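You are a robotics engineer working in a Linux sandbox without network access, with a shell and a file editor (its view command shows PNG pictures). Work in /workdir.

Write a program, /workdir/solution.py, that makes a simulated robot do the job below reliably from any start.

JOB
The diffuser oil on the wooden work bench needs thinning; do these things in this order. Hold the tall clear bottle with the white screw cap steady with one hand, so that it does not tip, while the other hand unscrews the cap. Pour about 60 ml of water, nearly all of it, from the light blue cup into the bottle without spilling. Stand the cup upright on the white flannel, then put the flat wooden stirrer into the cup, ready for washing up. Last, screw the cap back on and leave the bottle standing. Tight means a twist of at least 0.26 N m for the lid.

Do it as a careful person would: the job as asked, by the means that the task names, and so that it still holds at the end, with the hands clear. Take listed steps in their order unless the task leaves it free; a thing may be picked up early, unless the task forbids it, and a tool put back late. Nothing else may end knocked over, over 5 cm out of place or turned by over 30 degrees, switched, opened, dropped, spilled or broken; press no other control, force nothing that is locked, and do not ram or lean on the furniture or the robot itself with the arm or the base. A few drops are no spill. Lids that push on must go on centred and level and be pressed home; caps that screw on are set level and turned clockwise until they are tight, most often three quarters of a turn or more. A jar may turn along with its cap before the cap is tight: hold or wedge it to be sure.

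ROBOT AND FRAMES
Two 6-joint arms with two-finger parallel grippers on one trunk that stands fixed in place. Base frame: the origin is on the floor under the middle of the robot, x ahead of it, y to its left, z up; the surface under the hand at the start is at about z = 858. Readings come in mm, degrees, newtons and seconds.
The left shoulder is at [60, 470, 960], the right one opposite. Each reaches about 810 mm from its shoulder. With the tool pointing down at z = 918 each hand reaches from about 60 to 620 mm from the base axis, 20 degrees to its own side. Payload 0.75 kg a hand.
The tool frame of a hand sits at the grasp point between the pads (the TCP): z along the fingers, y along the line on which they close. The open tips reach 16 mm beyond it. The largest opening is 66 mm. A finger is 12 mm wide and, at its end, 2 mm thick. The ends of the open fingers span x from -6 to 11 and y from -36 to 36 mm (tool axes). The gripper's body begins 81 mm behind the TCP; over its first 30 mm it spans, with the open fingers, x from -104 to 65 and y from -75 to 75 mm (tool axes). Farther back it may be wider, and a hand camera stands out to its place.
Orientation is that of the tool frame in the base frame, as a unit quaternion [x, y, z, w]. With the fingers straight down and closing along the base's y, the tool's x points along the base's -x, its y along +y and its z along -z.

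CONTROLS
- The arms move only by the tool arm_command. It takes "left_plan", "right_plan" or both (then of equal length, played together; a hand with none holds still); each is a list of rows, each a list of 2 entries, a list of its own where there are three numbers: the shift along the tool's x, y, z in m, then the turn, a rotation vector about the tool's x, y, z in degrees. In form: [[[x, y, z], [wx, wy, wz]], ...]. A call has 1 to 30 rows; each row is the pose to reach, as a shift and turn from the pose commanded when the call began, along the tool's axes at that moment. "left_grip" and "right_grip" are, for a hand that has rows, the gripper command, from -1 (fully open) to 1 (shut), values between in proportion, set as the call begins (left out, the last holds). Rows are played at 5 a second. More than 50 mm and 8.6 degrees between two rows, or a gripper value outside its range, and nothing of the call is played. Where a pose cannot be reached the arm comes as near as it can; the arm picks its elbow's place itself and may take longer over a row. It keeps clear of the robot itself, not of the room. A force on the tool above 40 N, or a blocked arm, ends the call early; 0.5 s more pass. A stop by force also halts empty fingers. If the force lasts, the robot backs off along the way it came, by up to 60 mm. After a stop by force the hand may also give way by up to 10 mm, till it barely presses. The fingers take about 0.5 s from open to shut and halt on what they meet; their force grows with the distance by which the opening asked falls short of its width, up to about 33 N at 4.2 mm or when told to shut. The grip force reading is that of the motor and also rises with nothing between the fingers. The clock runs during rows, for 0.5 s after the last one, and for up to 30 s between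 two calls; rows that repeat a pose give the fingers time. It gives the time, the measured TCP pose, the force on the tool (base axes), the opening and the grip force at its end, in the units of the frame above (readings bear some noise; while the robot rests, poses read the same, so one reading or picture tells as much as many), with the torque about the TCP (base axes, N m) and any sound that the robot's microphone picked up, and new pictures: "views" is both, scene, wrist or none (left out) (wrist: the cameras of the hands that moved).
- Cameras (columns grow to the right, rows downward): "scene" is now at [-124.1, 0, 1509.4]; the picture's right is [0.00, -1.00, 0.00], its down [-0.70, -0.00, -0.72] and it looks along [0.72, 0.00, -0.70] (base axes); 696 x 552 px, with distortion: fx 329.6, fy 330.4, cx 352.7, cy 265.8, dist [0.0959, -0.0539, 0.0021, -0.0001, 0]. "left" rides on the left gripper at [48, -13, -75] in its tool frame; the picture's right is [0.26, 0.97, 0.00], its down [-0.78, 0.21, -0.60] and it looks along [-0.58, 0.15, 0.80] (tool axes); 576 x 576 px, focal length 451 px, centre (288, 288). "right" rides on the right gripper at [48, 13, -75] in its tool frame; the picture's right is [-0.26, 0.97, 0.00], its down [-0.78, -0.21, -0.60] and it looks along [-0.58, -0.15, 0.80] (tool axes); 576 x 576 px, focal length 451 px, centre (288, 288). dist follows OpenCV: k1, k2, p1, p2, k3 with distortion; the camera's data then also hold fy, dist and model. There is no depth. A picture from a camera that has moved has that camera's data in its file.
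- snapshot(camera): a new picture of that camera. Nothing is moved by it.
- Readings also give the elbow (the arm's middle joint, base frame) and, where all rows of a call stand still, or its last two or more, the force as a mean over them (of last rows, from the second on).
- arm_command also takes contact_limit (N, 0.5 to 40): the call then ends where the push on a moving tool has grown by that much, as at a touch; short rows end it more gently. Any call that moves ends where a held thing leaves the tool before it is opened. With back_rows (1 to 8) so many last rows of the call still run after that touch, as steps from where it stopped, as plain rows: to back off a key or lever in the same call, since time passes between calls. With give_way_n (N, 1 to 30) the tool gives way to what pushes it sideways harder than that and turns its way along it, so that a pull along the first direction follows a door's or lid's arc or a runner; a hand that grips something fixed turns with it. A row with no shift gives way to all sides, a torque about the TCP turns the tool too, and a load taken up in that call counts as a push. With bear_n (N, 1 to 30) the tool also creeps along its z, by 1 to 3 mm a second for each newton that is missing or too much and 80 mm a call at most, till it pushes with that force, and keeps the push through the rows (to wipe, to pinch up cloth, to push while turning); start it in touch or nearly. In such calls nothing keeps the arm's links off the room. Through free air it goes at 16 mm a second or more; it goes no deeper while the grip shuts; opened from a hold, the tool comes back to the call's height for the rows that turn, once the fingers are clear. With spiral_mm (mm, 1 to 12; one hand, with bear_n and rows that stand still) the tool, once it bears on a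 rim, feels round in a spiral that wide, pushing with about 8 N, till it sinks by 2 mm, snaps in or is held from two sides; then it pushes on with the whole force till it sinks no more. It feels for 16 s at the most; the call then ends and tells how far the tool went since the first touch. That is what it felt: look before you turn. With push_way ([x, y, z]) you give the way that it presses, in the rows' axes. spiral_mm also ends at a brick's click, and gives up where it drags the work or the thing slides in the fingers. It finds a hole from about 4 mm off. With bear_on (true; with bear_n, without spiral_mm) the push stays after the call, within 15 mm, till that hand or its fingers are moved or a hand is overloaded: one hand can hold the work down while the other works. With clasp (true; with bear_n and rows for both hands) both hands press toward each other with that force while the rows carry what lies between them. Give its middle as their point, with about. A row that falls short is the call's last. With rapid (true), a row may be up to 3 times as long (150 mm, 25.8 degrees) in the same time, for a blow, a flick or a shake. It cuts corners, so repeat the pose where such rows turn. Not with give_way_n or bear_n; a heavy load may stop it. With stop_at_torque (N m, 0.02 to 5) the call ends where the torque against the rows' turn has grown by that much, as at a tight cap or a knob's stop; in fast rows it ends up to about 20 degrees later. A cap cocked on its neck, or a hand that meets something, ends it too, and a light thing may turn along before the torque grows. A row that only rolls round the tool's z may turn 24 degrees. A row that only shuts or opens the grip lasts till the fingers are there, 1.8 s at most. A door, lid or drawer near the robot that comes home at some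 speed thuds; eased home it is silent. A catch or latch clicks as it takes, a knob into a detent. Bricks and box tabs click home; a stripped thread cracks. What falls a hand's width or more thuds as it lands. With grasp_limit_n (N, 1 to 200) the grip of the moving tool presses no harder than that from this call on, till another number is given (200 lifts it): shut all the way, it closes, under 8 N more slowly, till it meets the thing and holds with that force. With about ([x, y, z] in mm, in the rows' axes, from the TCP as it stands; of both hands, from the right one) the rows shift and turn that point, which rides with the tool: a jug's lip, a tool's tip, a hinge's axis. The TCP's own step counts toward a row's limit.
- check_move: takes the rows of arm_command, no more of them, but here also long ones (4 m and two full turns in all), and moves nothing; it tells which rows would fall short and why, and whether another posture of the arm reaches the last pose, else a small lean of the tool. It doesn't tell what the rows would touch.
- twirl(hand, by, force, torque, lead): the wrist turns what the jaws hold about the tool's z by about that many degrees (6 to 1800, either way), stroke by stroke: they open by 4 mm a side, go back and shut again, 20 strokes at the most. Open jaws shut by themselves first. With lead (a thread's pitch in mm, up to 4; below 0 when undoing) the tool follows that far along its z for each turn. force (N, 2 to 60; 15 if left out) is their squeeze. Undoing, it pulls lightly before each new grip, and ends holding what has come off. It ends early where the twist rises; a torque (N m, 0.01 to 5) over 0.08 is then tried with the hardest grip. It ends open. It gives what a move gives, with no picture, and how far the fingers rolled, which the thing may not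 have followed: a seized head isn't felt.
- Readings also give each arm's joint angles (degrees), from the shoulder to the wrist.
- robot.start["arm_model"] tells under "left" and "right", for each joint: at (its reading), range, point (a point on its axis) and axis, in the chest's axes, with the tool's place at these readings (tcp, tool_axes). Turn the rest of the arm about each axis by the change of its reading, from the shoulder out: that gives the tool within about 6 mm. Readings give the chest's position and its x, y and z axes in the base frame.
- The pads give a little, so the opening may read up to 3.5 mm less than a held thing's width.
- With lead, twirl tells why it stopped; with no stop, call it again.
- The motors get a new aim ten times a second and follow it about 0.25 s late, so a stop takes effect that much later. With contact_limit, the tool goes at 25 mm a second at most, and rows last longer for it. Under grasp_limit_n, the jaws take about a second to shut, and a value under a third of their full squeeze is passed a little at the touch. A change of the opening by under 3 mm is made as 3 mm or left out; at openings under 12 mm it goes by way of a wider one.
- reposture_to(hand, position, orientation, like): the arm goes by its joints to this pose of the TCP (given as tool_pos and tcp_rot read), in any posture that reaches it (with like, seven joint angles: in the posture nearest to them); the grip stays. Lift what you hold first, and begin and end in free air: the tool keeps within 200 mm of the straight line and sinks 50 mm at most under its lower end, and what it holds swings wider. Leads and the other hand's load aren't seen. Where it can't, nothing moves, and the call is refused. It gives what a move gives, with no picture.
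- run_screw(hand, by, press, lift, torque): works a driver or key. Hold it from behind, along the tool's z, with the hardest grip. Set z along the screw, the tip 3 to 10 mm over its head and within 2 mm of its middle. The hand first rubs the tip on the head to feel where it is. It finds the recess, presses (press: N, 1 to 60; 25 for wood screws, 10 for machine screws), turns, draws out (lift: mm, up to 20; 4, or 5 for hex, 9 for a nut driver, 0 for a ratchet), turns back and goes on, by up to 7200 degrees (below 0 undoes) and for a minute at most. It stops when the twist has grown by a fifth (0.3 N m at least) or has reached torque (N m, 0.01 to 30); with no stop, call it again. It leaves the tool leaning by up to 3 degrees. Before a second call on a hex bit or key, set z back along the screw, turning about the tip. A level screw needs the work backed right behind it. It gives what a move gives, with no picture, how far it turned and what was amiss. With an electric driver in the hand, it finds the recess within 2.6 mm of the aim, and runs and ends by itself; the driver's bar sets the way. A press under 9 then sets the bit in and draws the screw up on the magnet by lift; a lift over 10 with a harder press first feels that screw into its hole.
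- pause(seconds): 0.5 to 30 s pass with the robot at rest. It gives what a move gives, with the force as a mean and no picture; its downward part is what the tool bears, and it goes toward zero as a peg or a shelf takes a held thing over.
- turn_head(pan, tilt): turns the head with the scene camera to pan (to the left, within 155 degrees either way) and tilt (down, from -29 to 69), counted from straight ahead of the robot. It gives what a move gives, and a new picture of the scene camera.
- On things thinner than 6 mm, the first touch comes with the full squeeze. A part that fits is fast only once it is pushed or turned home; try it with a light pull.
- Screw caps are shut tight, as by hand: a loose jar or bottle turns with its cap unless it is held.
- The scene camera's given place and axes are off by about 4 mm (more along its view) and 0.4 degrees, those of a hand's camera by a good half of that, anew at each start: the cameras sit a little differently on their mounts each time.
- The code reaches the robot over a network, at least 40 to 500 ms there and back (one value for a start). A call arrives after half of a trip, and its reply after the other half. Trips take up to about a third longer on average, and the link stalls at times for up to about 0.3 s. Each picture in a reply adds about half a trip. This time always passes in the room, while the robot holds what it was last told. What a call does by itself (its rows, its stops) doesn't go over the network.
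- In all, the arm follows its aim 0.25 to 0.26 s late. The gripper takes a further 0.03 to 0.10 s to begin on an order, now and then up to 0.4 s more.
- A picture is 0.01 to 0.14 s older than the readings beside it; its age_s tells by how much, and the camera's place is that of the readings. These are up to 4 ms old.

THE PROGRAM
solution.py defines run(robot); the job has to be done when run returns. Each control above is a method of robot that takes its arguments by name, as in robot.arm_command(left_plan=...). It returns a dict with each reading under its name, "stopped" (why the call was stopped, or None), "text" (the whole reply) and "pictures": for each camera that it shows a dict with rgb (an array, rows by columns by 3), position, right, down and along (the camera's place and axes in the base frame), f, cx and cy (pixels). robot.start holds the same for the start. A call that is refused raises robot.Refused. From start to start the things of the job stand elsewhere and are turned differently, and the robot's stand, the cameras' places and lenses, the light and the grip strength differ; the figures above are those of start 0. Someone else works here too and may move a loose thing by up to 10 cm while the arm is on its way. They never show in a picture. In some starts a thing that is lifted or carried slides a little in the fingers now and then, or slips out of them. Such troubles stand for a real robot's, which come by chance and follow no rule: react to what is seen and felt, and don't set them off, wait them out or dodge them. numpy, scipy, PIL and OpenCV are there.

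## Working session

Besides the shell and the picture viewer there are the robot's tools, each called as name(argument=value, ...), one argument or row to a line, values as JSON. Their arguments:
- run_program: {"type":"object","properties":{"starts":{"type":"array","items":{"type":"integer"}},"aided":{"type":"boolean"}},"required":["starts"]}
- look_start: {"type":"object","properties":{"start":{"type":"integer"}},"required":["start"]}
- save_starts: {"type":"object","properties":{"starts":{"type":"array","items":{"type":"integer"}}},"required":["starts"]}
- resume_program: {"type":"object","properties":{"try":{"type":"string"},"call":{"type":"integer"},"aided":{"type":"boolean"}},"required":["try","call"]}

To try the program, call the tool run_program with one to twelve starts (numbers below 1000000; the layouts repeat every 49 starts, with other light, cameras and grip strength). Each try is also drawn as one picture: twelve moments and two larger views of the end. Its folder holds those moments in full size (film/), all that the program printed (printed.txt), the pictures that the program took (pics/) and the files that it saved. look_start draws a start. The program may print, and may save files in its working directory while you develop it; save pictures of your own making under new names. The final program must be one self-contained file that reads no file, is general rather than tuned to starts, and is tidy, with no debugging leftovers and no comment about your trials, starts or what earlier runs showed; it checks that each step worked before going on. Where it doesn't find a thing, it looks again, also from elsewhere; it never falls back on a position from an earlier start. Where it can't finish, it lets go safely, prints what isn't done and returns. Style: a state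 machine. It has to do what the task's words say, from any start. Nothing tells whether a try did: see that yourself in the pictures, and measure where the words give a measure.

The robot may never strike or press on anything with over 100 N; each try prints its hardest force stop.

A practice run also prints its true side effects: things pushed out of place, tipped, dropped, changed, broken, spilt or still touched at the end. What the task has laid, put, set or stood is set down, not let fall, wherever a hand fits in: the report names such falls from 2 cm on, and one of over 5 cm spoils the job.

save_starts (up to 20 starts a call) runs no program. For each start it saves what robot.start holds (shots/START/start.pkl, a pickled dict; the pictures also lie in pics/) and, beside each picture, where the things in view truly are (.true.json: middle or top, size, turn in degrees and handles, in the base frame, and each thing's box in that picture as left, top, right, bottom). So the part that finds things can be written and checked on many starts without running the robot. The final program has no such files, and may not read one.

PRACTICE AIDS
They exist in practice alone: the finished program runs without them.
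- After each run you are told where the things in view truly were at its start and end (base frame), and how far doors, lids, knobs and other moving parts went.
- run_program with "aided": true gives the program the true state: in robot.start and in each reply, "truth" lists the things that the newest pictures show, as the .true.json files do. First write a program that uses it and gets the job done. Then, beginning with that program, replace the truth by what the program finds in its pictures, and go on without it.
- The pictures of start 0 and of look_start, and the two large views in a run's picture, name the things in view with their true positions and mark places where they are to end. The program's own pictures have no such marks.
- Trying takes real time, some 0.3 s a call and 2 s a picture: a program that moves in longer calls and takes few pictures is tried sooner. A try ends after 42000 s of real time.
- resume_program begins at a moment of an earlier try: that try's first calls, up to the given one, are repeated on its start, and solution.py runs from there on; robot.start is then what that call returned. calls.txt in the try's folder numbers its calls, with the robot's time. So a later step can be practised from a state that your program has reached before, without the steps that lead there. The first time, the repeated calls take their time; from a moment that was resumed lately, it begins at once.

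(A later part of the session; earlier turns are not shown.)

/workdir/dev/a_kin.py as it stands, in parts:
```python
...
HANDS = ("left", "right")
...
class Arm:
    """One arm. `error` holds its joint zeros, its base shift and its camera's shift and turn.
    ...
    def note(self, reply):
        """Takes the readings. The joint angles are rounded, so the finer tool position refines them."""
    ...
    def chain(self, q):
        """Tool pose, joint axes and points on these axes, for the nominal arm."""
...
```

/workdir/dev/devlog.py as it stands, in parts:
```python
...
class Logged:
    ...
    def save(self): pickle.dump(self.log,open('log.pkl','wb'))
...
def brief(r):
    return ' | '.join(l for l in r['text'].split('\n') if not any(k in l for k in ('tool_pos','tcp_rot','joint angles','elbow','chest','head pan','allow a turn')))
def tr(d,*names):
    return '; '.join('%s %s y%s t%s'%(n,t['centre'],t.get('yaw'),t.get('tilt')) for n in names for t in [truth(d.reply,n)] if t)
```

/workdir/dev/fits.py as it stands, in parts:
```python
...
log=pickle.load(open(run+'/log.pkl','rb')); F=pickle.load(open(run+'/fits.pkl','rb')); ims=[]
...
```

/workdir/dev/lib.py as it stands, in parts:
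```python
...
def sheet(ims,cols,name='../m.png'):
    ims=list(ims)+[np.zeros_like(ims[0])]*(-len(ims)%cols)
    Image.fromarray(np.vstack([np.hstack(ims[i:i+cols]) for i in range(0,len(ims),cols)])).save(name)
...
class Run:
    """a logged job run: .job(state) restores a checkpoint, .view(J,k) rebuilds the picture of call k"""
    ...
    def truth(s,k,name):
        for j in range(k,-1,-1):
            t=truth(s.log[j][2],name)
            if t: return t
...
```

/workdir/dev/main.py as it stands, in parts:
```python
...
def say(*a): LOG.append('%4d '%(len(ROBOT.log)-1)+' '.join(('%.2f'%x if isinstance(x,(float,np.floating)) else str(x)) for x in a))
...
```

run_program(
  starts=[2,4,6,8,9,10,17,19],
  aided=true,
)

```text
start 2: the program ran to its end; ended at 921 s after 355 calls; force stops 0; side effects: none; picture: runs/028_start2/film.png
truly, at the start (base frame, mm): diffuser oil bottle middle [450.0, 41.0, 975.0], turned 20.0 degrees; soaking beaker middle [505.0, 381.0, 911.0], turned 176.0 degrees; face flannel middle [463.0, -142.0, 872.0], its own corners [[376.0, -68.0, 872.0], [389.0, -225.0, 872.0], [546.0, -215.0, 872.0], [532.0, -58.0, 872.0]], 100% lying open; wooden stirrer middle [354.0, 325.0, 872.0], turned -169.0 degrees; make-up brush middle [576.0, 509.0, 876.0], turned -71.0 degrees; spare brush head middle [556.0, 633.0, 876.0], turned -93.0 degrees; rechargeable battery middle [608.0, 364.0, 880.0], turned -83.0 degrees; rechargeable battery middle [611.0, 336.0, 880.0], turned -83.0 degrees; battery tray middle [613.0, 320.0, 875.0], turned -83.0 degrees
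truly, at the end (base frame, mm): diffuser oil bottle middle [448.0, 35.0, 975.0], turned 20.0 degrees; soaking beaker middle [460.0, -144.0, 916.0], turned 110.0 degrees; face flannel middle [463.0, -142.0, 872.0], its own corners [[376.0, -68.0, 872.0], [389.0, -225.0, 872.0], [546.0, -215.0, 872.0], [532.0, -58.0, 872.0]], 100% lying open; wooden stirrer middle [438.0, -131.0, 957.0], turned -31.0 degrees; make-up brush middle [576.0, 509.0, 876.0], turned -71.0 degrees
truly, parts that move: stud press lever turns from 0 (shut) to 32 (open) degrees: -0 at the start, -0 to -0 on the way, -0 at the end; hot towel cabinet door turns from 0 (shut) to 88 (open) degrees: 0 at the start, 0 to 0 on the way, 0 at the end; stud press ram slides from 0 (shut) to 37 (open) mm: 0 at the start, 0 to 0 on the way, 0 at the end; electric toothbrush power button slides from 0 (shut) to 3 (open) mm: -0 at the start, -0 to -0 on the way, -0 at the end; battery tester test button slides from 0 (shut) to 3 (open) mm: -0 at the start, -0 to -0 on the way, -0 at the end; battery charger switch slides from 0 (shut) to 14 (open) mm: 0 at the start, 0 to 0 on the way, 0 at the end; right bench unit top drawer slides from 0 (shut) to 504 (open) mm: 0 at the start, 0 to 0 on the way, 0 at the end; left bench unit top drawer slides from 0 (shut) to 504 (open) mm: 0 at the start, 0 to 0 on the way, 0 at the end
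103 stand_cup the left arm cannot reach where it has to go
228 set_cap_on the bottle is not where it was expected
249 set_cap_on the bottle is not where it was expected

start 4: the program ran to its end; ended at 409 s after 164 calls; force stops 0; side effects: none; picture: runs/028_start4/film.png
truly, at the start (base frame, mm): diffuser oil bottle middle [461.0, 115.0, 967.0], turned 58.0 degrees; soaking beaker middle [403.0, 487.0, 903.0], turned 9.0 degrees; face flannel middle [355.0, -95.0, 863.0], its own corners [[280.0, -9.0, 863.0], [269.0, -166.0, 863.0], [426.0, -179.0, 863.0], [436.0, -22.0, 863.0]], 100% lying open; wooden stirrer middle [413.0, 269.0, 863.0], turned -138.0 degrees; stud press lever middle [586.0, -231.0, 1088.0], turned to -0.0 degrees (shut 0.0, open 32.0); make-up brush middle [564.0, 532.0, 867.0], turned -80.0 degrees; lid middle [461.0, 115.0, 1062.0], turned 58.0 degrees; rechargeable battery middle [574.0, 384.0, 871.0], turned -92.0 degrees; hot towel cabinet door middle [673.0, -479.0, 992.0], turned to 0.0 degrees (shut 0.0, open 88.0); face flannel middle [558.0, -590.0, 863.0], its own corners [[481.0, -533.0, 863.0], [476.0, -631.0, 863.0], [634.0, -644.0, 863.0], [638.0, -546.0, 863.0]], 100% lying open; rechargeable battery middle [573.0, 356.0, 871.0], turned -92.0 degrees; rechargeable battery middle [572.0, 324.0, 871.0], turned -92.0 degrees; battery tray middle [572.0, 340.0, 866.0], turned -92.0 degrees; leather tab middle [521.0, -268.0, 865.0], turned -104.0 degrees; rechargeable battery middle [571.0, 294.0, 871.0], turned -92.0 degrees; spare brush head middle [563.0, 658.0, 868.0], turned -102.0 degrees
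truly, at the end (base frame, mm): diffuser oil bottle middle [461.0, 117.0, 967.0], turned 67.0 degrees; soaking beaker middle [357.0, -95.0, 908.0], turned -100.0 degrees; face flannel middle [355.0, -95.0, 863.0], its own corners [[280.0, -9.0, 863.0], [269.0, -166.0, 863.0], [426.0, -179.0, 863.0], [436.0, -22.0, 863.0]], 100% lying open; wooden stirrer middle [413.0, 269.0, 863.0], turned -138.0 degrees; lid middle [303.0, 355.0, 875.0], turned 104.0 degrees; rechargeable battery middle [573.0, 356.0, 871.0], turned -92.0 degrees; rechargeable battery middle [574.0, 384.0, 871.0], turned -92.0 degrees; rechargeable battery middle [572.0, 324.0, 871.0], turned -92.0 degrees; battery tray middle [572.0, 340.0, 866.0], turned -92.0 degrees; rechargeable battery middle [571.0, 294.0, 871.0], turned -92.0 degrees; laundry tag middle [558.0, 211.0, 861.0], turned -87.0 degrees; make-up brush middle [564.0, 532.0, 867.0], turned -80.0 degrees; laundry stamp middle [655.0, 427.0, 899.0], turned -92.0 degrees; salt scoop middle [647.0, 278.0, 875.0], turned -92.0 degrees; electric toothbrush middle [594.0, 99.0, 968.0], turned -92.0 degrees; spare brush head middle [563.0, 658.0, 868.0], turned -102.0 degrees
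truly, parts that move: stud press lever turns from 0 (shut) to 32 (open) degrees: -0 at the start, -0 to -0 on the way, -0 at the end; hot towel cabinet door turns from 0 (shut) to 88 (open) degrees: 0 at the start, 0 to 0 on the way, 0 at the end; stud press ram slides from 0 (shut) to 37 (open) mm: 0 at the start, 0 to 0 on the way, 0 at the end; hot towel cabinet switch slides from 0 (shut) to 14 (open) mm: 0 at the start, 0 to 0 on the way, 0 at the end; electric toothbrush power button slides from 0 (shut) to 3 (open) mm: -0 at the start, -0 to -0 on the way, -0 at the end; battery tester test button slides from 0 (shut) to 3 (open) mm: -0 at the start, -0 to -0 on the way, -0 at the end; label printer print button slides from 0 (shut) to 3 (open) mm: -0 at the start, -0 to -0 on the way, -0 at the end; label printer roll cover turns from 0 (shut) to 100 (open) degrees: -0 at the start, -0 to -0 on the way, -0 at the end
115 dip_stirrer the stirrer is not where it was expected
140 dip_stirrer the stirrer is not where it was expected
164 dip_stirrer the stirrer is not where it was expected

start 6: the program ran to its end; ended at 590 s after 278 calls; force stops 0; side effects: none; picture: runs/028_start6/film.png
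truly, at the start (base frame, mm): diffuser oil bottle middle [537.0, 67.0, 973.0], turned 136.0 degrees; soaking beaker middle [375.0, 297.0, 909.0], turned -31.0 degrees; face flannel middle [484.0, -170.0, 870.0], its own corners [[396.0, -97.0, 870.0], [410.0, -254.0, 870.0], [567.0, -242.0, 870.0], [553.0, -85.0, 870.0]], 100% lying open; wooden stirrer middle [364.0, 151.0, 870.0], turned 56.0 degrees; make-up brush middle [593.0, 482.0, 874.0], turned -71.0 degrees; spare brush head middle [573.0, 605.0, 874.0], turned -93.0 degrees; rechargeable battery middle [626.0, 337.0, 878.0], turned -83.0 degrees
truly, at the end (base frame, mm): diffuser oil bottle middle [533.0, 63.0, 973.0], turned 147.0 degrees; soaking beaker middle [469.0, -155.0, 914.0], turned -116.0 degrees; face flannel middle [484.0, -170.0, 870.0], its own corners [[396.0, -97.0, 870.0], [410.0, -254.0, 870.0], [567.0, -242.0, 870.0], [553.0, -85.0, 870.0]], 100% lying open; wooden stirrer middle [492.0, -163.0, 955.0], turned 162.0 degrees
truly, parts that move: stud press lever turns from 0 (shut) to 32 (open) degrees: -0 at the start, -0 to -0 on the way, -0 at the end; stud press ram slides from 0 (shut) to 37 (open) mm: 0 at the start, 0 to 0 on the way, 0 at the end; electric toothbrush power button slides from 0 (shut) to 3 (open) mm: -0 at the start, -0 to -0 on the way, -0 at the end; battery tester test button slides from 0 (shut) to 3 (open) mm: -0 at the start, -0 to -0 on the way, -0 at the end; battery charger switch slides from 0 (shut) to 14 (open) mm: 0 at the start, 0 to 0 on the way, 0 at the end; right bench unit top drawer slides from 0 (shut) to 504 (open) mm: 0 at the start, 0 to 0 on the way, 0 at the end; label printer print button slides from 0 (shut) to 3 (open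) mm: -0 at the start, -0 to -0 on the way, -0 at the end; battery charger right bay spring contact slides from 0 (shut) to 4 (open) mm: -0 at the start, -0 to -0 on the way, -0 at the end
126 dip_stirrer the stirrer is not in front of the fingers

start 8: the program ran to its end; ended at 729 s after 282 calls; force stops 0; side effects: scent oil is still touched; scent oil/cap is still touched; picture: runs/028_start8/film.png
truly, at the start (base frame, mm): diffuser oil bottle middle [444.0, -65.0, 957.0], turned -108.0 degrees; soaking beaker middle [442.0, 326.0, 893.0], turned 34.0 degrees; face flannel middle [414.0, -224.0, 854.0], its own corners [[330.0, -146.0, 854.0], [337.0, -303.0, 854.0], [494.0, -300.0, 854.0], [487.0, -143.0, 854.0]], 100% lying open; wooden stirrer middle [334.0, 219.0, 854.0], turned -113.0 degrees; stud press lever middle [659.0, -335.0, 1078.0], turned to -0.0 degrees (shut 0.0, open 32.0); spare brush head middle [542.0, 546.0, 858.0], turned -96.0 degrees; make-up brush middle [556.0, 422.0, 858.0], turned -74.0 degrees; leather tab middle [597.0, -379.0, 855.0], turned -98.0 degrees; lid middle [444.0, -65.0, 1052.0], turned -108.0 degrees; wide-tooth comb middle [623.0, 525.0, 853.0], turned -80.0 degrees
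truly, at the end (base frame, mm): diffuser oil bottle middle [442.0, -67.0, 957.0], turned -96.0 degrees; soaking beaker middle [415.0, -223.0, 898.0], turned -85.0 degrees; face flannel middle [414.0, -224.0, 854.0], its own corners [[330.0, -146.0, 854.0], [337.0, -303.0, 854.0], [494.0, -300.0, 854.0], [487.0, -143.0, 854.0]], 100% lying open; wooden stirrer middle [398.0, -204.0, 939.0], turned -48.0 degrees; lid middle [444.0, -70.0, 1071.0], turned 75.0 degrees; electric toothbrush middle [631.0, -6.0, 958.0], turned -86.0 degrees; label roll middle [613.0, -168.0, 866.0], turned -86.0 degrees; laundry tag middle [584.0, 101.0, 851.0], turned -81.0 degrees; leather tab middle [590.0, -279.0, 855.0], turned -78.0 degrees; lid middle [761.0, 3.0, 899.0], turned -86.0 degrees; body butter jar middle [761.0, 3.0, 875.0], turned -86.0 degrees; salt scoop middle [666.0, 177.0, 866.0], turned -86.0 degrees; battery tray middle [585.0, 231.0, 857.0], turned -86.0 degrees; leather tab middle [597.0, -379.0, 855.0], turned -98.0 degrees; stud press ram middle [724.0, -330.0, 968.0], slid to 0.0 (shut 0.0, open 37.0); battery tester middle [752.0, 128.0, 870.0], turned -86.0 degrees
truly, parts that move: stud press lever turns from 0 (shut) to 32 (open) degrees: -0 at the start, -0 to -0 on the way, -0 at the end; stud press ram slides from 0 (shut) to 37 (open) mm: 0 at the start, 0 to 0 on the way, 0 at the end; hot towel cabinet door turns from 0 (shut) to 88 (open) degrees: 0 at the start, 0 to 0 on the way, 0 at the end; electric toothbrush power button slides from 0 (shut) to 3 (open) mm: -0 at the start, -0 to -0 on the way, -0 at the end; battery tester test button slides from 0 (shut) to 3 (open) mm: -0 at the start, -0 to -0 on the way, -0 at the end; label printer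 print button slides from 0 (shut) to 3 (open) mm: -0 at the start, -0 to -0 on the way, -0 at the end; right bench unit top drawer slides from 0 (shut) to 504 (open) mm: 0 at the start, 0 to 0 on the way, 0 at the end; left bench unit top drawer slides from 0 (shut) to 504 (open) mm: 0 at the start, 0 to 0 on the way, 0 at the end
201 set_cap_on the cap does not go onto the neck
242 set_cap_on the cap does not go onto the neck
282 set_cap_on the cap does not go onto the neck

start 9: the program ran to its end; ended at 347 s after 133 calls; force stops 0; side effects: beaker tipped; spilled 69 ml or g; something was spilt; picture: runs/028_start9/film.png
truly, at the start (base frame, mm): diffuser oil bottle middle [465.0, 28.0, 960.0], turned 131.0 degrees; soaking beaker middle [351.0, 428.0, 896.0], turned -49.0 degrees; face flannel middle [385.0, -164.0, 856.0], its own corners [[301.0, -87.0, 856.0], [308.0, -244.0, 856.0], [465.0, -240.0, 856.0], [458.0, -82.0, 856.0]], 100% lying open; wooden stirrer middle [340.0, 186.0, 856.0], turned 141.0 degrees; make-up brush middle [525.0, 482.0, 860.0], turned -74.0 degrees; spare brush head middle [510.0, 607.0, 861.0], turned -96.0 degrees; stud press lever middle [630.0, -274.0, 1081.0], turned to -0.0 degrees (shut 0.0, open 32.0); rechargeable battery middle [551.0, 336.0, 864.0], turned -86.0 degrees; rechargeable battery middle [553.0, 308.0, 864.0], turned -86.0 degrees; leather tab middle [569.0, -319.0, 858.0], turned -98.0 degrees; battery tray middle [554.0, 292.0, 859.0], turned -86.0 degrees; rechargeable battery middle [555.0, 276.0, 864.0], turned -86.0 degrees; wide-tooth comb middle [592.0, 585.0, 856.0], turned -80.0 degrees; laundry stamp middle [627.0, 388.0, 892.0], turned -86.0 degrees
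truly, at the end (base frame, mm): diffuser oil bottle middle [463.0, 28.0, 960.0], turned 131.0 degrees; soaking beaker middle [354.0, 372.0, 884.0], turned -20.0 degrees; face flannel middle [385.0, -164.0, 856.0], its own corners [[301.0, -87.0, 856.0], [308.0, -244.0, 856.0], [465.0, -240.0, 856.0], [458.0, -82.0, 856.0]], 100% lying open; wooden stirrer middle [340.0, 186.0, 856.0], turned 141.0 degrees; lid middle [420.0, 281.0, 868.0], turned 153.0 degrees; stud press lever middle [630.0, -274.0, 1081.0], turned to -0.0 degrees (shut 0.0, open 32.0); make-up brush middle [525.0, 482.0, 860.0], turned -74.0 degrees; spare brush head middle [510.0, 607.0, 861.0], turned -96.0 degrees
truly, parts that move: stud press lever turns from 0 (shut) to 32 (open) degrees: -0 at the start, -0 to -0 on the way, -0 at the end; hot towel cabinet door turns from 0 (shut) to 88 (open) degrees: 0 at the start, 0 to 0 on the way, 0 at the end; stud press ram slides from 0 (shut) to 37 (open) mm: 0 at the start, 0 to 0 on the way, 0 at the end; electric toothbrush power button slides from 0 (shut) to 3 (open) mm: -0 at the start, -0 to -0 on the way, -0 at the end; label printer print button slides from 0 (shut) to 3 (open) mm: -0 at the start, -0 to -0 on the way, -0 at the end; battery tester test button slides from 0 (shut) to 3 (open) mm: -0 at the start, -0 to -0 on the way, -0 at the end; battery charger switch slides from 0 (shut) to 14 (open) mm: 0 at the start, 0 to 0 on the way, 0 at the end; ultraviolet steriliser start button slides from 0 (shut) to 3 (open) mm: -0 at the start, -0 to -0 on the way, -0 at the end
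88 pour the left arm was stopped: stopped in row 6 (left hand): the held thing left the tool; the commanded pose is now the measured one
112 pour the cup is not where it was expected
133 pour the cup is out of reach

start 10: the program ran to its end; ended at 275 s after 116 calls; force stops 4, the hardest at 40 N; side effects: none; picture: runs/028_start10/film.png
truly, at the start (base frame, mm): diffuser oil bottle middle [499.0, 13.0, 958.0], turned 16.0 degrees; soaking beaker middle [395.0, 357.0, 894.0], turned -69.0 degrees; face flannel middle [446.0, -180.0, 854.0], its own corners [[360.0, -104.0, 854.0], [370.0, -261.0, 854.0], [527.0, -254.0, 854.0], [517.0, -97.0, 854.0]], 100% lying open; wooden stirrer middle [420.0, 178.0, 854.0], turned 167.0 degrees; make-up brush middle [572.0, 469.0, 858.0], turned -73.0 degrees; spare brush head middle [555.0, 594.0, 859.0], turned -95.0 degrees; stud press lever middle [693.0, -285.0, 1079.0], turned to -0.0 degrees (shut 0.0, open 32.0); rechargeable battery middle [601.0, 323.0, 862.0], turned -85.0 degrees
truly, at the end (base frame, mm): diffuser oil bottle middle [498.0, 13.0, 958.0], turned 22.0 degrees; soaking beaker middle [447.0, -181.0, 899.0], turned 174.0 degrees; face flannel middle [446.0, -180.0, 854.0], its own corners [[360.0, -104.0, 854.0], [370.0, -261.0, 854.0], [527.0, -254.0, 854.0], [517.0, -97.0, 854.0]], 100% lying open; wooden stirrer middle [420.0, 178.0, 854.0], turned 167.0 degrees; leather tab middle [623.0, -231.0, 856.0], turned -77.0 degrees; label roll middle [643.0, -119.0, 866.0], turned -85.0 degrees; lid middle [335.0, 39.0, 866.0], turned -135.0 degrees; leather tab middle [633.0, -330.0, 856.0], turned -97.0 degrees; stud press lever middle [693.0, -285.0,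 1079.0], turned to -0.0 degrees (shut 0.0, open 32.0); electric toothbrush power button middle [643.0, 42.0, 951.0], slid to -0.0 (shut 0.0, open 3.0); electric toothbrush middle [658.0, 44.0, 959.0], turned -85.0 degrees; stud press ram middle [759.0, -278.0, 968.0], slid to 0.0 (shut 0.0, open 37.0); laundry tag middle [710.0, -32.0, 852.0], turned -92.0 degrees; sponge middle [728.0, -382.0, 868.0]; laundry tag middle [608.0, 149.0, 852.0], turned -80.0 degrees; right bench unit top drawer middle [615.0, -428.0, 642.0], slid to 0.0 (shut 0.0, open 504.0)
truly, parts that move: stud press lever turns from 0 (shut) to 32 (open) degrees: -0 at the start, -0 to -0 on the way, -0 at the end; stud press ram slides from 0 (shut) to 37 (open) mm: 0 at the start, 0 to 0 on the way, 0 at the end; hot towel cabinet door turns from 0 (shut) to 88 (open) degrees: 0 at the start, 0 to 0 on the way, 0 at the end; electric toothbrush power button slides from 0 (shut) to 3 (open) mm: -0 at the start, -0 to -0 on the way, -0 at the end; battery tester test button slides from 0 (shut) to 3 (open) mm: -0 at the start, -0 to -0 on the way, -0 at the end; label printer print button slides from 0 (shut) to 3 (open) mm: -0 at the start, -0 to -0 on the way, -0 at the end; bench cupboard door turns from 0 (shut) to 100 (open) degrees: 0 at the start, 0 to 0 on the way, 0 at the end; right bench unit top drawer slides from 0 (shut) to 504 (open) mm: 0 at the start, 0 to 0 on the way, 0 at the end
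108 stand_cup the left arm was stopped: stopped in row 3 (left hand): the force on the tool passed its limit at 40 N (the readings are from after the stop); the com
113 stand_cup the left arm was stopped: stopped in row 5 (left hand): the force on the tool passed its limit at 40 N (the readings are from after the stop); the com
116 stand_cup the left arm was stopped: stopped in row 3 (left hand): the force on the tool passed its limit at 40 N (the readings are from after the stop); the com

start 17: the program ran to its end; ended at 395 s after 153 calls; force stops 0; side effects: none; picture: runs/028_start17/film.png
truly, at the start (base frame, mm): diffuser oil bottle middle [439.0, 98.0, 965.0], turned -165.0 degrees; soaking beaker middle [429.0, 224.0, 901.0], turned -74.0 degrees; face flannel middle [367.0, -197.0, 862.0], its own corners [[287.0, -115.0, 862.0], [286.0, -273.0, 862.0], [444.0, -276.0, 862.0], [444.0, -118.0, 862.0]], 100% lying open; wooden stirrer middle [281.0, 395.0, 862.0], turned 157.0 degrees; stud press lever middle [607.0, -317.0, 1086.0], turned to -0.0 degrees (shut 0.0, open 32.0); make-up brush middle [535.0, 443.0, 866.0], turned -76.0 degrees; spare brush head middle [527.0, 568.0, 866.0], turned -98.0 degrees; leather tab middle [544.0, -359.0, 863.0], turned -100.0 degrees; lid middle [439.0, 98.0, 1060.0], turned -165.0 degrees; rechargeable battery middle [555.0, 295.0, 870.0], turned -88.0 degrees; rechargeable battery middle [556.0, 267.0, 870.0], turned -88.0 degrees; wide-tooth comb middle [607.0, 543.0, 862.0], turned -82.0 degrees; leather tab middle [541.0, -259.0, 863.0], turned -80.0 degrees; sponge middle [636.0, -417.0, 875.0]; stud press ram middle [673.0, -315.0, 976.0], slid to 0.0 (shut 0.0, open 37.0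); battery tray middle [556.0, 251.0, 865.0], turned -88.0 degrees
truly, at the end (base frame, mm): diffuser oil bottle middle [438.0, 98.0, 965.0], turned -165.0 degrees; soaking beaker middle [369.0, -199.0, 907.0], turned -150.0 degrees; face flannel middle [367.0, -197.0, 862.0], its own corners [[287.0, -115.0, 862.0], [286.0, -273.0, 862.0], [444.0, -276.0, 862.0], [444.0, -118.0, 862.0]], 100% lying open; wooden stirrer middle [281.0, 395.0, 862.0], turned 157.0 degrees; lid middle [381.0, 395.0, 874.0], turned -137.0 degrees; stud press lever middle [607.0, -317.0, 1086.0], turned to -0.0 degrees (shut 0.0, open 32.0); make-up brush middle [535.0, 443.0, 866.0], turned -76.0 degrees; spare brush head middle [527.0, 568.0, 866.0], turned -98.0 degrees; leather tab middle [544.0, -359.0, 863.0], turned -100.0 degrees
truly, parts that move: stud press lever turns from 0 (shut) to 32 (open) degrees: -0 at the start, -0 to -0 on the way, -0 at the end; stud press ram slides from 0 (shut) to 37 (open) mm: 0 at the start, 0 to 0 on the way, 0 at the end; hot towel cabinet door turns from 0 (shut) to 88 (open) degrees: 0 at the start, 0 to 0 on the way, 0 at the end; hot towel cabinet switch slides from 0 (shut) to 14 (open) mm: 0 at the start, 0 to 0 on the way, 0 at the end; electric toothbrush power button slides from 0 (shut) to 3 (open) mm: -0 at the start, -0 to -0 on the way, -0 at the end; label printer print button slides from 0 (shut) to 3 (open) mm: -0 at the start, -0 to -0 on the way, -0 at the end; battery tester test button slides from 0 (shut) to 3 (open) mm: -0 at the start, -0 to -0 on the way, -0 at the end; right bench unit top drawer slides from 0 (shut) to 504 (open) mm: 0 at the start, 0 to 0 on the way, 0 at the end
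112 dip_stirrer the stirrer is out of reach
132 dip_stirrer the stirrer is out of reach
153 dip_stirrer the stirrer is out of reach

start 19: the program ran to its end; ended at 155 s after 60 calls; force stops 0; side effects: scent oil is still touched; picture: runs/028_start19/film.png
truly, at the start (base frame, mm): diffuser oil bottle middle [510.0, -386.0, 967.0], turned 93.0 degrees; soaking beaker middle [567.0, 33.0, 903.0], turned 68.0 degrees; face flannel middle [408.0, -536.0, 864.0], its own corners [[338.0, -445.0, 864.0], [318.0, -601.0, 864.0], [473.0, -625.0, 864.0], [494.0, -469.0, 864.0]], 100% lying open; wooden stirrer middle [466.0, -19.0, 864.0], turned -110.0 degrees; lid middle [510.0, -386.0, 1062.0], turned 93.0 degrees; stud press lever middle [630.0, -687.0, 1088.0], turned to -0.0 degrees (shut 0.0, open 32.0); label roll middle [613.0, -514.0, 876.0], turned -96.0 degrees; leather tab middle [572.0, -621.0, 865.0], turned -88.0 degrees; electric toothbrush middle [659.0, -358.0, 968.0], turned -96.0 degrees
truly, at the end (base frame, mm): diffuser oil bottle middle [381.0, -434.0, 1006.0], turned 90.0 degrees; soaking beaker middle [567.0, 33.0, 903.0], turned 68.0 degrees; face flannel middle [408.0, -536.0, 864.0], its own corners [[338.0, -445.0, 864.0], [318.0, -601.0, 864.0], [473.0, -625.0, 864.0], [494.0, -469.0, 864.0]], 100% lying open; wooden stirrer middle [466.0, -19.0, 864.0], turned -110.0 degrees; lid middle [380.0, -433.0, 1101.0], turned 90.0 degrees; electric toothbrush power button middle [644.0, -357.0, 961.0], slid to -0.0 (shut 0.0, open 3.0); label roll middle [613.0, -514.0, 876.0], turned -96.0 degrees; electric toothbrush middle [659.0, -358.0, 968.0], turned -96.0 degrees; leather tab middle [572.0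, -621.0, 865.0], turned -88.0 degrees; stud press lever middle [630.0, -687.0, 1088.0], turned to -0.0 degrees (shut 0.0, open 32.0); laundry tag middle [630.0, -245.0, 861.0], turned -91.0 degrees; laundry tag middle [696.0, -442.0, 861.0], turned -103.0 degrees; leather tab middle [562.0, -720.0, 865.0], turned -108.0 degrees; stud press ram middle [695.0, -694.0, 978.0], slid to 0.0 (shut 0.0, open 37.0); rechargeable battery middle [648.0, -162.0, 872.0], turned -96.0 degrees; lid middle [788.0, -371.0, 909.0], turned -96.0 degrees
truly, parts that move: stud press lever turns from 0 (shut) to 32 (open) degrees: -0 at the start, -0 to -0 on the way, -0 at the end; stud press ram slides from 0 (shut) to 37 (open) mm: 0 at the start, 0 to 0 on the way, 0 at the end; electric toothbrush power button slides from 0 (shut) to 3 (open) mm: -0 at the start, -0 to -0 on the way, -0 at the end; ultrasonic cleaner start button slides from 0 (shut) to 3 (open) mm: -0 at the start, -0 to -0 on the way, -0 at the end
35 bring_bottle_near the right arm cannot reach where it has to go
48 bring_bottle_near the right arm cannot reach where it has to go
60 bring_bottle_near the right arm cannot reach where it has to go
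```

```bash
cd /workdir/dev; cat > tr.py <<'E'
from lib import *
# tr.py run from to hand names...
R=Run(sys.argv[1]); h=sys.argv[4]
for k in range(int(sys.argv[2]),min(len(R.log),int(sys.argv[3])+1)):
    n,kw,r=R.log[k]
    if n=='snapshot': continue
    print(k,n[:3],len(kw.get(h+'_plan',[])),kw.get(h+'_grip',''),r.get('clock'),*[np.round(r.get(h+x,0)).astype(int) for x in('_tool_pos','_force')],r.get(h+'_grip_width'),r.get(h+'_grip_force'),(r.get('stopped') or '')[:17],*['%s t%s'%(np.array(t['centre'],int),t.get('tilt')) for t in (truth(r,x) for x in sys.argv[5:]) if t])
E
sed -n '/== pour/,$p' ../runs/028_start9/say.txt | cut -c1-140 | head -14; python3 tr.py 028_start9 80 93 left beaker; python3 - <<'E'
from lib import *
R=Run('028_start9'); print(brief(R.log[88][2])); print(np.round([r[0] for r in R.log[88][1]['left_plan']],4).tolist()); print(brief(R.log[89][2]))
E
python3 fits.py 028_start9 300 4 p84 p85 p81 p82; ls ../runs/028_start9/film
```

```text
  67 == pour 381s
  69 check_hold held cap [ 0.2 -0.   0.2 -0.1 -1.1 -0. ] 0.79
  72 touch [-0.4  0.3  0.1] [5.3, 10.1, -10.2]
  74 let_go left [420.  280.  850.5]
  79 confirm fit [ 0.7  3.4 -1.7 -0.   0.   0. ] 0.97 
  79 locate cup [350.2 429.5 848.4] 0.82 [ 0.7  3.3 -1.6]
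  81 fit_near held cup [-0.1 -1.5  2.8  0.  -0.  -0. ] 0.89
  83 fit_near held cup [-0.1 -0.4  0.2  0.  -0.   0. ] 0.89
  85 shut left cup 57.70 [-0.1 -0.6  1.2 -0.   0.1 -0.2]
  87 check_hold held cup [ 1.2  0.1 -1.6  0.8 -1.9  0.1] 0.74
  88 STOP stopped in row 6 (left hand): the held thing left the tool; the commanded pose is now the measured one
  88 TROUBLE the left arm was stopped: stopped in row 6 (left hand): the held thing left the tool; the commanded pose is now the measured on
  88 move801 < travel1067 < pour1486 < run1672
  88 == pour 490s
80 arm 9  224.4 [332 366 929] [2 0 4] 65.7 0.0  [351 428 896] t0
82 arm 7  227.3 [344 406 905] [ 0 -3  6] 65.7 0.0  [351 428 896] t0
84 arm 5  229.9 [351 430 890] [ 0 -3  6] 65.7 0.0  [351 428 896] t0
85 arm 4 1.0 232.2 [351 431 889] [-4  0  4] 57.7 9.6  [351 429 896] t0
86 arm 7  234.4 [350 431 935] [  1   1 -11] 57.7 9.9  [351 429 941] t0
88 arm 20  238.1 [392 330 988] [ 1 -1  0] 34.7 0.0 stopped in row 6  [354 372 884] t87
89 arm 4 -1.0 239.9 [392 330 988] [ 2 -3  0] 65.7 0.0  [354 372 884] t87
90 arm 0  241.5 [392 330 988] [ 0 -2  1] 65.7 0.1  [354 372 884] t87
91 rep 0  242.6 [392 330 988] [-4  4 -4] 65.7 0.0  [354 372 884] t87
92 rep 0  243.7 [392 330 988] [-3  4 -5] 65.7 0.1  [354 372 884] t87
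93 arm 15  247.6 [ 291  469 1214] [ 3 -2 -7] 65.7 0.1  [354 372 884] t87
clock: 238.1 | left_force: [1.3, -1.1, 0.3] | left_moment: [-0.05, 0.08, -0.01] | left_grip_width: 34.7 | left_grip_force: 0.0 | right_force: [-1.9, -1.0, -6.5] | right_moment: [0.06, -0.36, 0.06] | right_grip_width: 66.0 | right_grip_force: 0.2 | stopped in row 6 (left hand): the held thing left the tool; the commanded pose is now the measured one
[[0.0016, -0.0083, -0.0089], [0.0032, -0.0207, -0.024], [0.0042, -0.0371, -0.0478], [0.0045, -0.0515, -0.0728], [0.0041, -0.064, -0.0988], [0.003, -0.0745, -0.1256], [0.0011, -0.083, -0.153], [-0.0017, -0.0895, -0.1808], [-0.0053, -0.0941, -0.2088], [-0.0002, -0.0994, -0.2336], [0.0245, -0.1088, -0.2524], [0.0389, -0.1165, -0.276], [0.0524, -0.1227, -0.3006], [0.0648, -0.1276, -0.326], [0.0761, -0.131, -0.3521], [0.0862, -0.133, -0.3789], [0.0951, -0.1336, -0.4062], [0.1027, -0.1328, -0.4338], [0.107, -0.1314, -0.4524], [0.1089, -0.1305, -0.4617]]
clock: 239.9 | left_force: [1.5, -2.6, 0.0] | left_mean force: [1.31, -1.42, 0.69] | left_moment: [-0.06, 0.09, 0.02] | left_grip_width: 65.7 | left_grip_force: 0.0 | right_force: [-3.1, -1.3, -5.7] | right_mean force: [-2.92, -0.94, -5.86] | right_moment: [0.08, -0.37, 0.07] | right_grip_width: 66.0 | right_grip_force: 0.0
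00_0s.png
01_18s.png
02_34s.png
03_64s.png
04_102s.png
05_124s.png
06_157s.png
07_188s.png
08_234s.png
09_285s.png
10_324s.png
11_347s.png
```

```bash
cd /workdir/dev; S(){ awk -v a=$2 -v b=$3 '$1>=a && $1<=b' ../runs/$1/say.txt | cut -c1-135; }; echo 10; S 028_start10 104 108; python3 tr.py 028_start10 104 109 left beaker flannel; echo 8;  S 028_start8 172 201;  python3 tr.py 028_start8 193 202 right lid 'oil bottle';  python3 tr.py 028_start8 193 202 left
```

```text
10
 106 touch [ 0.7  1.4 -1.7] [5.5, 6.2, -7.3]
 107 STOP stopped in row 2 (left hand): the force on the tool passed its limit at 40 N (the readings are from after the stop); the comm
 108 STOP stopped in row 3 (left hand): the force on the tool passed its limit at 40 N (the readings are from after the stop); the comm
 108 TROUBLE the left arm was stopped: stopped in row 3 (left hand): the force on the tool passed its limit at 40 N (the readings are f
 108 move801 < line804 < leave825 < let_go1259 < w1634 < put1253 < stand_cup1507 < run1672
 108 == stand_cup 1930s
104 arm 6  258.8 [ 434 -191  907] [ 4 -8  6] 57.8 10.1  [ 446 -181  910] t0 [ 446 -180  854] tNone
105 arm 7  260.9 [ 434 -190  896] [ 3 -8  6] 57.8 10.0  [ 446 -180  899] t0 [ 446 -180  854] tNone
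106 arm 3  262.1 [ 433 -189  896] [ 1 -5 -7] 57.8 9.7  [ 445 -179  899] t1 [ 446 -180  854] tNone
107 arm 4 -1.0 263.3 [ 433 -190  897] [ 5 -8  1] 65.7 0.0 stopped in row 2  [ 447 -181  899] t0 [ 446 -180  854] tNone
108 arm 9  264.5 [ 431 -186  898] [-16  32   2] 65.7 0.1 stopped in row 3  [ 447 -181  899] t0 [ 446 -180  854] tNone
109 arm 7  266.6 [ 433 -191  926] [-16  35   0] 65.7 0.2  [ 446 -181  899] t0 [ 446 -180  854] tNone
8
 173 fit_near fit [-1.3  0.  -0.2  0.  -0.   0. ] 0.84 
 175 shut right cap 36.20 [-0.3  0.1  0.5 -0.2 -0.1 -0.1]
 177 check_hold held cap [ 0.6 -0.2 -0.4  0.2 -0.4  0. ] 0.77
 183 confirm fit [-0.   1.4 -3.4 -0.  -0.  -0. ] 0.75 
 183 locate bottle [528.  102.5 846.8] 0.29 [ 81.6 171.4   0. ]
 183 sight_up fit [ 0.1 -0.1 -0.2 -0.  -0.  -0.1] 0.77 
 184 check_hold held cap [ 0.5 -0.1 -0.2  0.1  0.2  0. ] 0.77
 184 sight_up held cap [-0.2  0.2 -4.7 -0.5  1.7 -0. ] 0.48
 189 confirm fit [ 0.1  0.2  0.5 -0.  -0.  -1.2] 0.82 
 189 locate bottle [446.8 -67.6 843.6] 0.70 [0.1 0.1 0.4]
 191 fit_near fit [ 0.6 -0.3 -0.2 -0.   0.   0.9] 0.78 
 193 fit_near fit [ 0.1 -0.2 -1.3 -0.  -0.  -0. ] 0.83 
 195 shut left bottle 35.50 [ 3.5  0.5  0.8 -0.   0.4  0.2]
 199 shift_cap -15 False [-0.5  1.8  9.2]
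 200 STOP stopped in row 5 (right hand): it sank and bears again, or is held from two sides; the commanded pose is now the measured one
 201 ANCHOR right
 201 TROUBLE the cap does not go onto the neck
 201 set_cap_on1550 < run1672
 201 == set_cap_on 2433s
194 arm 0  504.0 [ 443  -66 1116] [-16 -13  -8] 36.2 32.9  [ 442  -66 1108] t1 [443 -65 957] t0
195 arm 0  505.9 [ 443  -66 1116] [-16 -12  -8] 36.2 33.3  [ 442  -66 1108] t1 [443 -65 957] t0
196 arm 3  507.5 [ 444  -67 1120] [20 13  8] 36.2 33.3  [ 443  -66 1112] t1 [443 -65 957] t0
197 arm 6  509.6 [ 443  -67 1097] [20 12  8] 36.2 32.5  [ 443  -67 1089] t1 [443 -65 957] t0
198 arm 2  511.0 [ 443  -66 1092] [ 1 -1  5] 36.2 33.0  [ 442  -65 1084] t1 [443 -65 957] t0
199 arm 6  513.2 [ 442  -65 1087] [15  8 14] 36.2 32.7  [ 442  -64 1079] t0 [443 -65 957] t0
200 arm 5  524.0 [ 445  -63 1079] [-5 -3 -1] 35.8 32.8 stopped in row 5  [ 445  -61 1072] t15 [444 -65 958] t1
201 rep 0  525.1 [ 445  -63 1079] [-12  -7  -7] 35.8 33.4  [ 444  -61 1072] t15 [443 -65 957] t1
202 arm 6  527.2 [ 443  -67 1116] [-18 -12 -10] 35.8 33.1  [ 443  -65 1108] t19 [443 -66 957] t0
194 arm 5  504.0 [ 455  -57 1030] [-12  12   2] 65.8 0.0 
195 arm 4 1.0 505.9 [ 455  -58 1032] [-7  6  4] 35.5 28.4 
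196 arm 0  507.5 [ 455  -58 1032] [-7  8  3] 35.5 28.9 
197 arm 0  509.6 [ 455  -58 1032] [-7  8  4] 35.5 28.8 
198 arm 0  511.0 [ 455  -58 1032] [-7  8  4] 35.5 28.3 
199 arm 0  513.2 [ 455  -58 1032] [-8  8  3] 35.5 28.1 
200 arm 0  524.0 [ 456  -57 1033] [ 3 -3  2] 33.9 29.9 stopped in row 5 
201 rep 0  525.1 [ 456  -58 1033] [ 2 -2 -1] 33.9 30.0 
202 arm 0  527.2 [ 455  -58 1033] [-2  1  0] 33.8 29.2 
```

```bash
cd /workdir/dev; python3 - <<'E'
from lib import *
ims=[]
for n,k in (('025_start3',83),('025_start1',71),('025_start16',85)):
    R=Run(n); ims+= [np.asarray(p['rgb'],np.uint8) for p in R.log[k][2]['pictures'].values()]
sheet([cv2.resize(i,(460,460),interpolation=cv2.INTER_AREA) for i in ims],3)
R=Run('028_start10'); print(R.log[107][2]['left_joint angles'])
# joint torques implied by the readings
T=[]
for n in('028_start10','028_start8','028_start2','028_start6','028_start4'):
    R=Run(n); arms={h:Arm(h,R.log[0][2]) for h in HANDS}
    for h,a in arms.items():
        t=[];mx=(0,)
        for k,(nm,kw,r) in enumerate(R.log):
            if h+'_plan' in kw and r[h+'_grip_force']<1:
                a.note(r); p,ax,pt=a.chain(a.read); t.append(np.cross(ax,p[:3,3]-pt)@r[h+'_force']/1000+ax@r[h+'_moment'])
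                mx=max(mx,(np.linalg.norm(r[h+'_force']).round(),k,np.degrees(a.read).round().tolist()))
        print(n,h,np.percentile(np.abs(t),85,axis=0).round(2).tolist(),mx)
E
```

```text
[61.5, 61.5, 0.0, 38.3, -10.6, 21.7, 7.1]
028_start10 left [3.76, 1.86, 5.49, 0.98, 5.05, 0.08] (np.float64(39.0), 109, [62.0, 61.0, 34.0, -9.0, 28.0, 5.0])
028_start10 right [2.74, 2.34, 4.39, 0.93, 3.39, 0.11] (np.float64(30.0), 20, [56.0, 25.0, 43.0, -50.0, 87.0, -129.0])
028_start8 left [2.19, 2.64, 3.19, 0.74, 3.29, 0.1] (np.float64(24.0), 262, [83.0, 40.0, 53.0, -86.0, 86.0, -99.0])
028_start8 right [2.4, 1.99, 4.92, 0.79, 3.62, 0.08] (np.float64(28.0), 14, [30.0, 22.0, 46.0, 38.0, 91.0, 34.0])
028_start2 left [2.59, 2.38, 4.29, 0.7, 3.39, 0.07] (np.float64(26.0), 288, [54.0, 25.0, 50.0, -20.0, 66.0, 24.0])
028_start2 right [2.28, 2.6, 5.22, 1.04, 3.7, 0.09] (np.float64(31.0), 21, [56.0, 25.0, 43.0, -50.0, 87.0, -129.0])
028_start6 left [3.42, 2.55, 5.59, 0.92, 4.36, 0.08] (np.float64(34.0), 235, [28.0, 41.0, 42.0, 49.0, 73.0, -70.0])
028_start6 right [2.42, 3.28, 4.33, 0.76, 3.54, 0.09] (np.float64(27.0), 21, [56.0, 25.0, 42.0, -50.0, 87.0, -129.0])
028_start4 left [2.6, 2.0, 3.93, 0.81, 3.31, 0.08] (np.float64(24.0), 19, [50.0, 20.0, 51.0, -52.0, 78.0, -153.0])
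028_start4 right [2.76, 2.48, 5.02, 0.99, 3.63, 0.09] (np.float64(32.0), 21, [56.0, 25.0, 43.0, -50.0, 87.0, -129.0])
```

View /workdir/m.png

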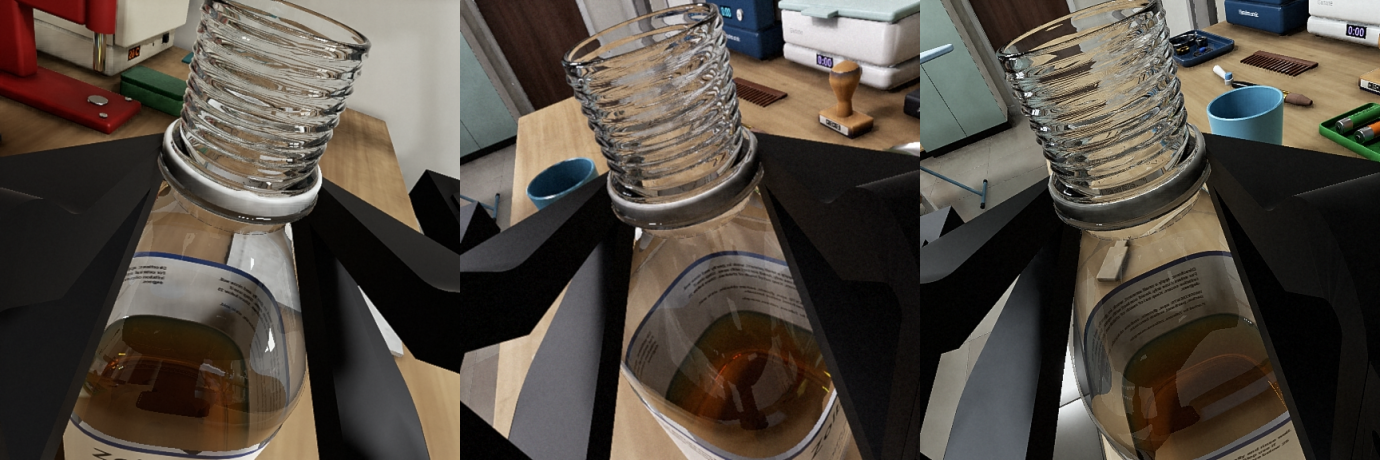

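```bash
cd /workdir/dev; cat > S <<'E'
#!/bin/bash
echo "-- $1"; awk -v a=$2 -v b=$3 '$1>=a && $1<=b' /workdir/runs/$1/say.txt | cut -c1-125 | sed 's/  */ /g'
E
chmod +x S; ./S 028_start4 24 24; ./S 028_start4 110 141; ./S 028_start2 100 103; ./S 028_start2 222 228;  ./S 028_start2 245 249; ./S 028_start6 118 126; ./S 028_start19 33 35; python3 fits.py 028_start4 300 5 115; cp ../m.png /tmp/a.png; python3 fits.py 028_start6 300 5 126; cp ../m.png /tmp/b.png; python3 fits.py 028_start2 300 5 228 249; python3 -c "
from PIL import Image; import numpy as np
a,b,c=[np.array(Image.open(f)) for f in('/tmp/a.png','/tmp/b.png','../m.png')]; a[:,600:900]=b[:,:300]; Image.fromarray(np.vstack([a,c[:300]])).save('../m.png')"
```

```text
-- 028_start4
 24 == find_things 110s
 24 locate cup [399.9 491.5 860. ] 0.71 
 24 locate bottle [459.5 117.8 856.2] 0.49 
 24 locate stirrer [410.3 273.4 856.5] 0.67 
 24 locate flannel [352.8 -92.5 858.3] 0.58 
 24 == bring_bottle_near 126s
 24 == unscrew 127s
-- 028_start4
 111 confirm fit [ 3.3 0.5 -1.2 -0. -0. -0. ] 0.97 
 111 locate cup [355.9 -94. 861.3] 0.66 [ 3.1 -1.5 -1. ]
 112 == dip_stirrer 1343s
 115 confirm fit [ 1.3 2.6 0.3 -0. -0. -0.2] 0.44 
 115 locate stirrer [238.7 424.7 856.5] 0.68 [-171.7 151.3 0. ]
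 115 TROUBLE the stirrer is not where it was expected
 115 confirm1144 < surround1194 < pick1215 < fetch1232 < dip_stirrer1518 < run1672
 115 == dip_stirrer 1356s
 118 ANCHOR left
 119 ANCHOR right
 137 locate cup [355.5 -93.6 861.8] 0.62 [-0.4 0.3 0.7]
 137 locate bottle [459. 120.2 856.1] 0.61 [ 0.6 1.6 -0.1]
 137 locate stirrer [411.3 273.3 857.5] 0.59 [ 1. -0. 1.]
 137 locate flannel [351.7 -91.8 858.3] 0.55 [-1.8 3.9 -2.4]
 137 locate cap [300.8 357.8 859.8] 0.86 [ 0.8 -2.2 3.3]
 140 confirm fit [ 2. 1. 0. -0. -0. 0.4] 0.36 
 140 locate stirrer [238.9 458.9 857.5] 0.71 [-172.4 185.5 0. ]
 140 TROUBLE the stirrer is not where it was expected
 140 confirm1144 < surround1194 < pick1215 < fetch1232 < dip_stirrer1518 < run1672
 140 == dip_stirrer 1481s
-- 028_start2
 102 confirm fit [ 1.7 -4.9 2.5 0. 0. 0.6] 0.40 
 102 locate flannel [ 466. -151.1 873.2] 0.35 [ 2.1 -5. 2.3]
 103 check_hold held cup [ 0.7 0.7 4.4 0.2 -6.5 -0. ] 0.95
 103 TROUBLE the left arm cannot reach where it has to go
 103 move798 < line804 < put1251 < stand_cup1507 < run1672
 103 == stand_cup 1506s
-- 028_start2
 222 check_hold held cap [ 0.3 0.1 0.3 -0. -0.2 0. ] 0.95
 228 confirm fit [ 0.7 -4.5 2.3 0. -0. -6.8] 0.28 
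 228 locate bottle [450.6 33.9 867. ] 0.65 [19.6 2.3 -2.8]
 228 TROUBLE the bottle is not where it was expected
 228 confirm1144 < sight_up1164 < set_cap_on1537 < run1672
 228 == set_cap_on 2268s
-- 028_start2
 249 confirm fit [-0.7 -4.2 3.9 -0. -0. -2.5] 0.23 
 249 locate bottle [451.1 34.3 866.1] 0.66 [23.1 1. -1.8]
 249 TROUBLE the bottle is not where it was expected
 249 confirm1144 < sight_up1164 < set_cap_on1537 < run1672
 249 == set_cap_on 2415s
-- 028_start6
 119 confirm fit [ 0.2 0.9 -1.5 -0. -0. -0. ] 0.96 
 119 locate cup [ 467.1 -154. 871.7] 0.63 [ 0.9 0.2 -1.5]
 120 == dip_stirrer 1617s
 123 confirm fit [ 2.3 0.5 -1.4 -0. 0. -0.2] 0.92 
 123 locate stirrer [362.4 155.9 866.8] 0.85 [ 0.8 2. -0.9]
 126 fit_near fit [ 4.4 -0.6 0.1 -0. 0. 1. ] 0.05 
 126 TROUBLE the stirrer is not in front of the fingers
 126 surround1200 < pick1215 < fetch1232 < dip_stirrer1518 < run1672
 126 == dip_stirrer 1638s
-- 028_start19
 33 shut right bottle 34.40 [ 2.6 -0.2 -0. 0.2 0. 0.5]
 35 check_hold held bottle [ 1.9 -0.2 -0.5 0.1 -0.3 -0. ] 0.47
 35 TROUBLE the right arm cannot reach where it has to go
 35 move798 < travel1067 < put_aside1280 < bring_bottle_near1460 < run1672
 35 == bring_bottle_near 174s
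```

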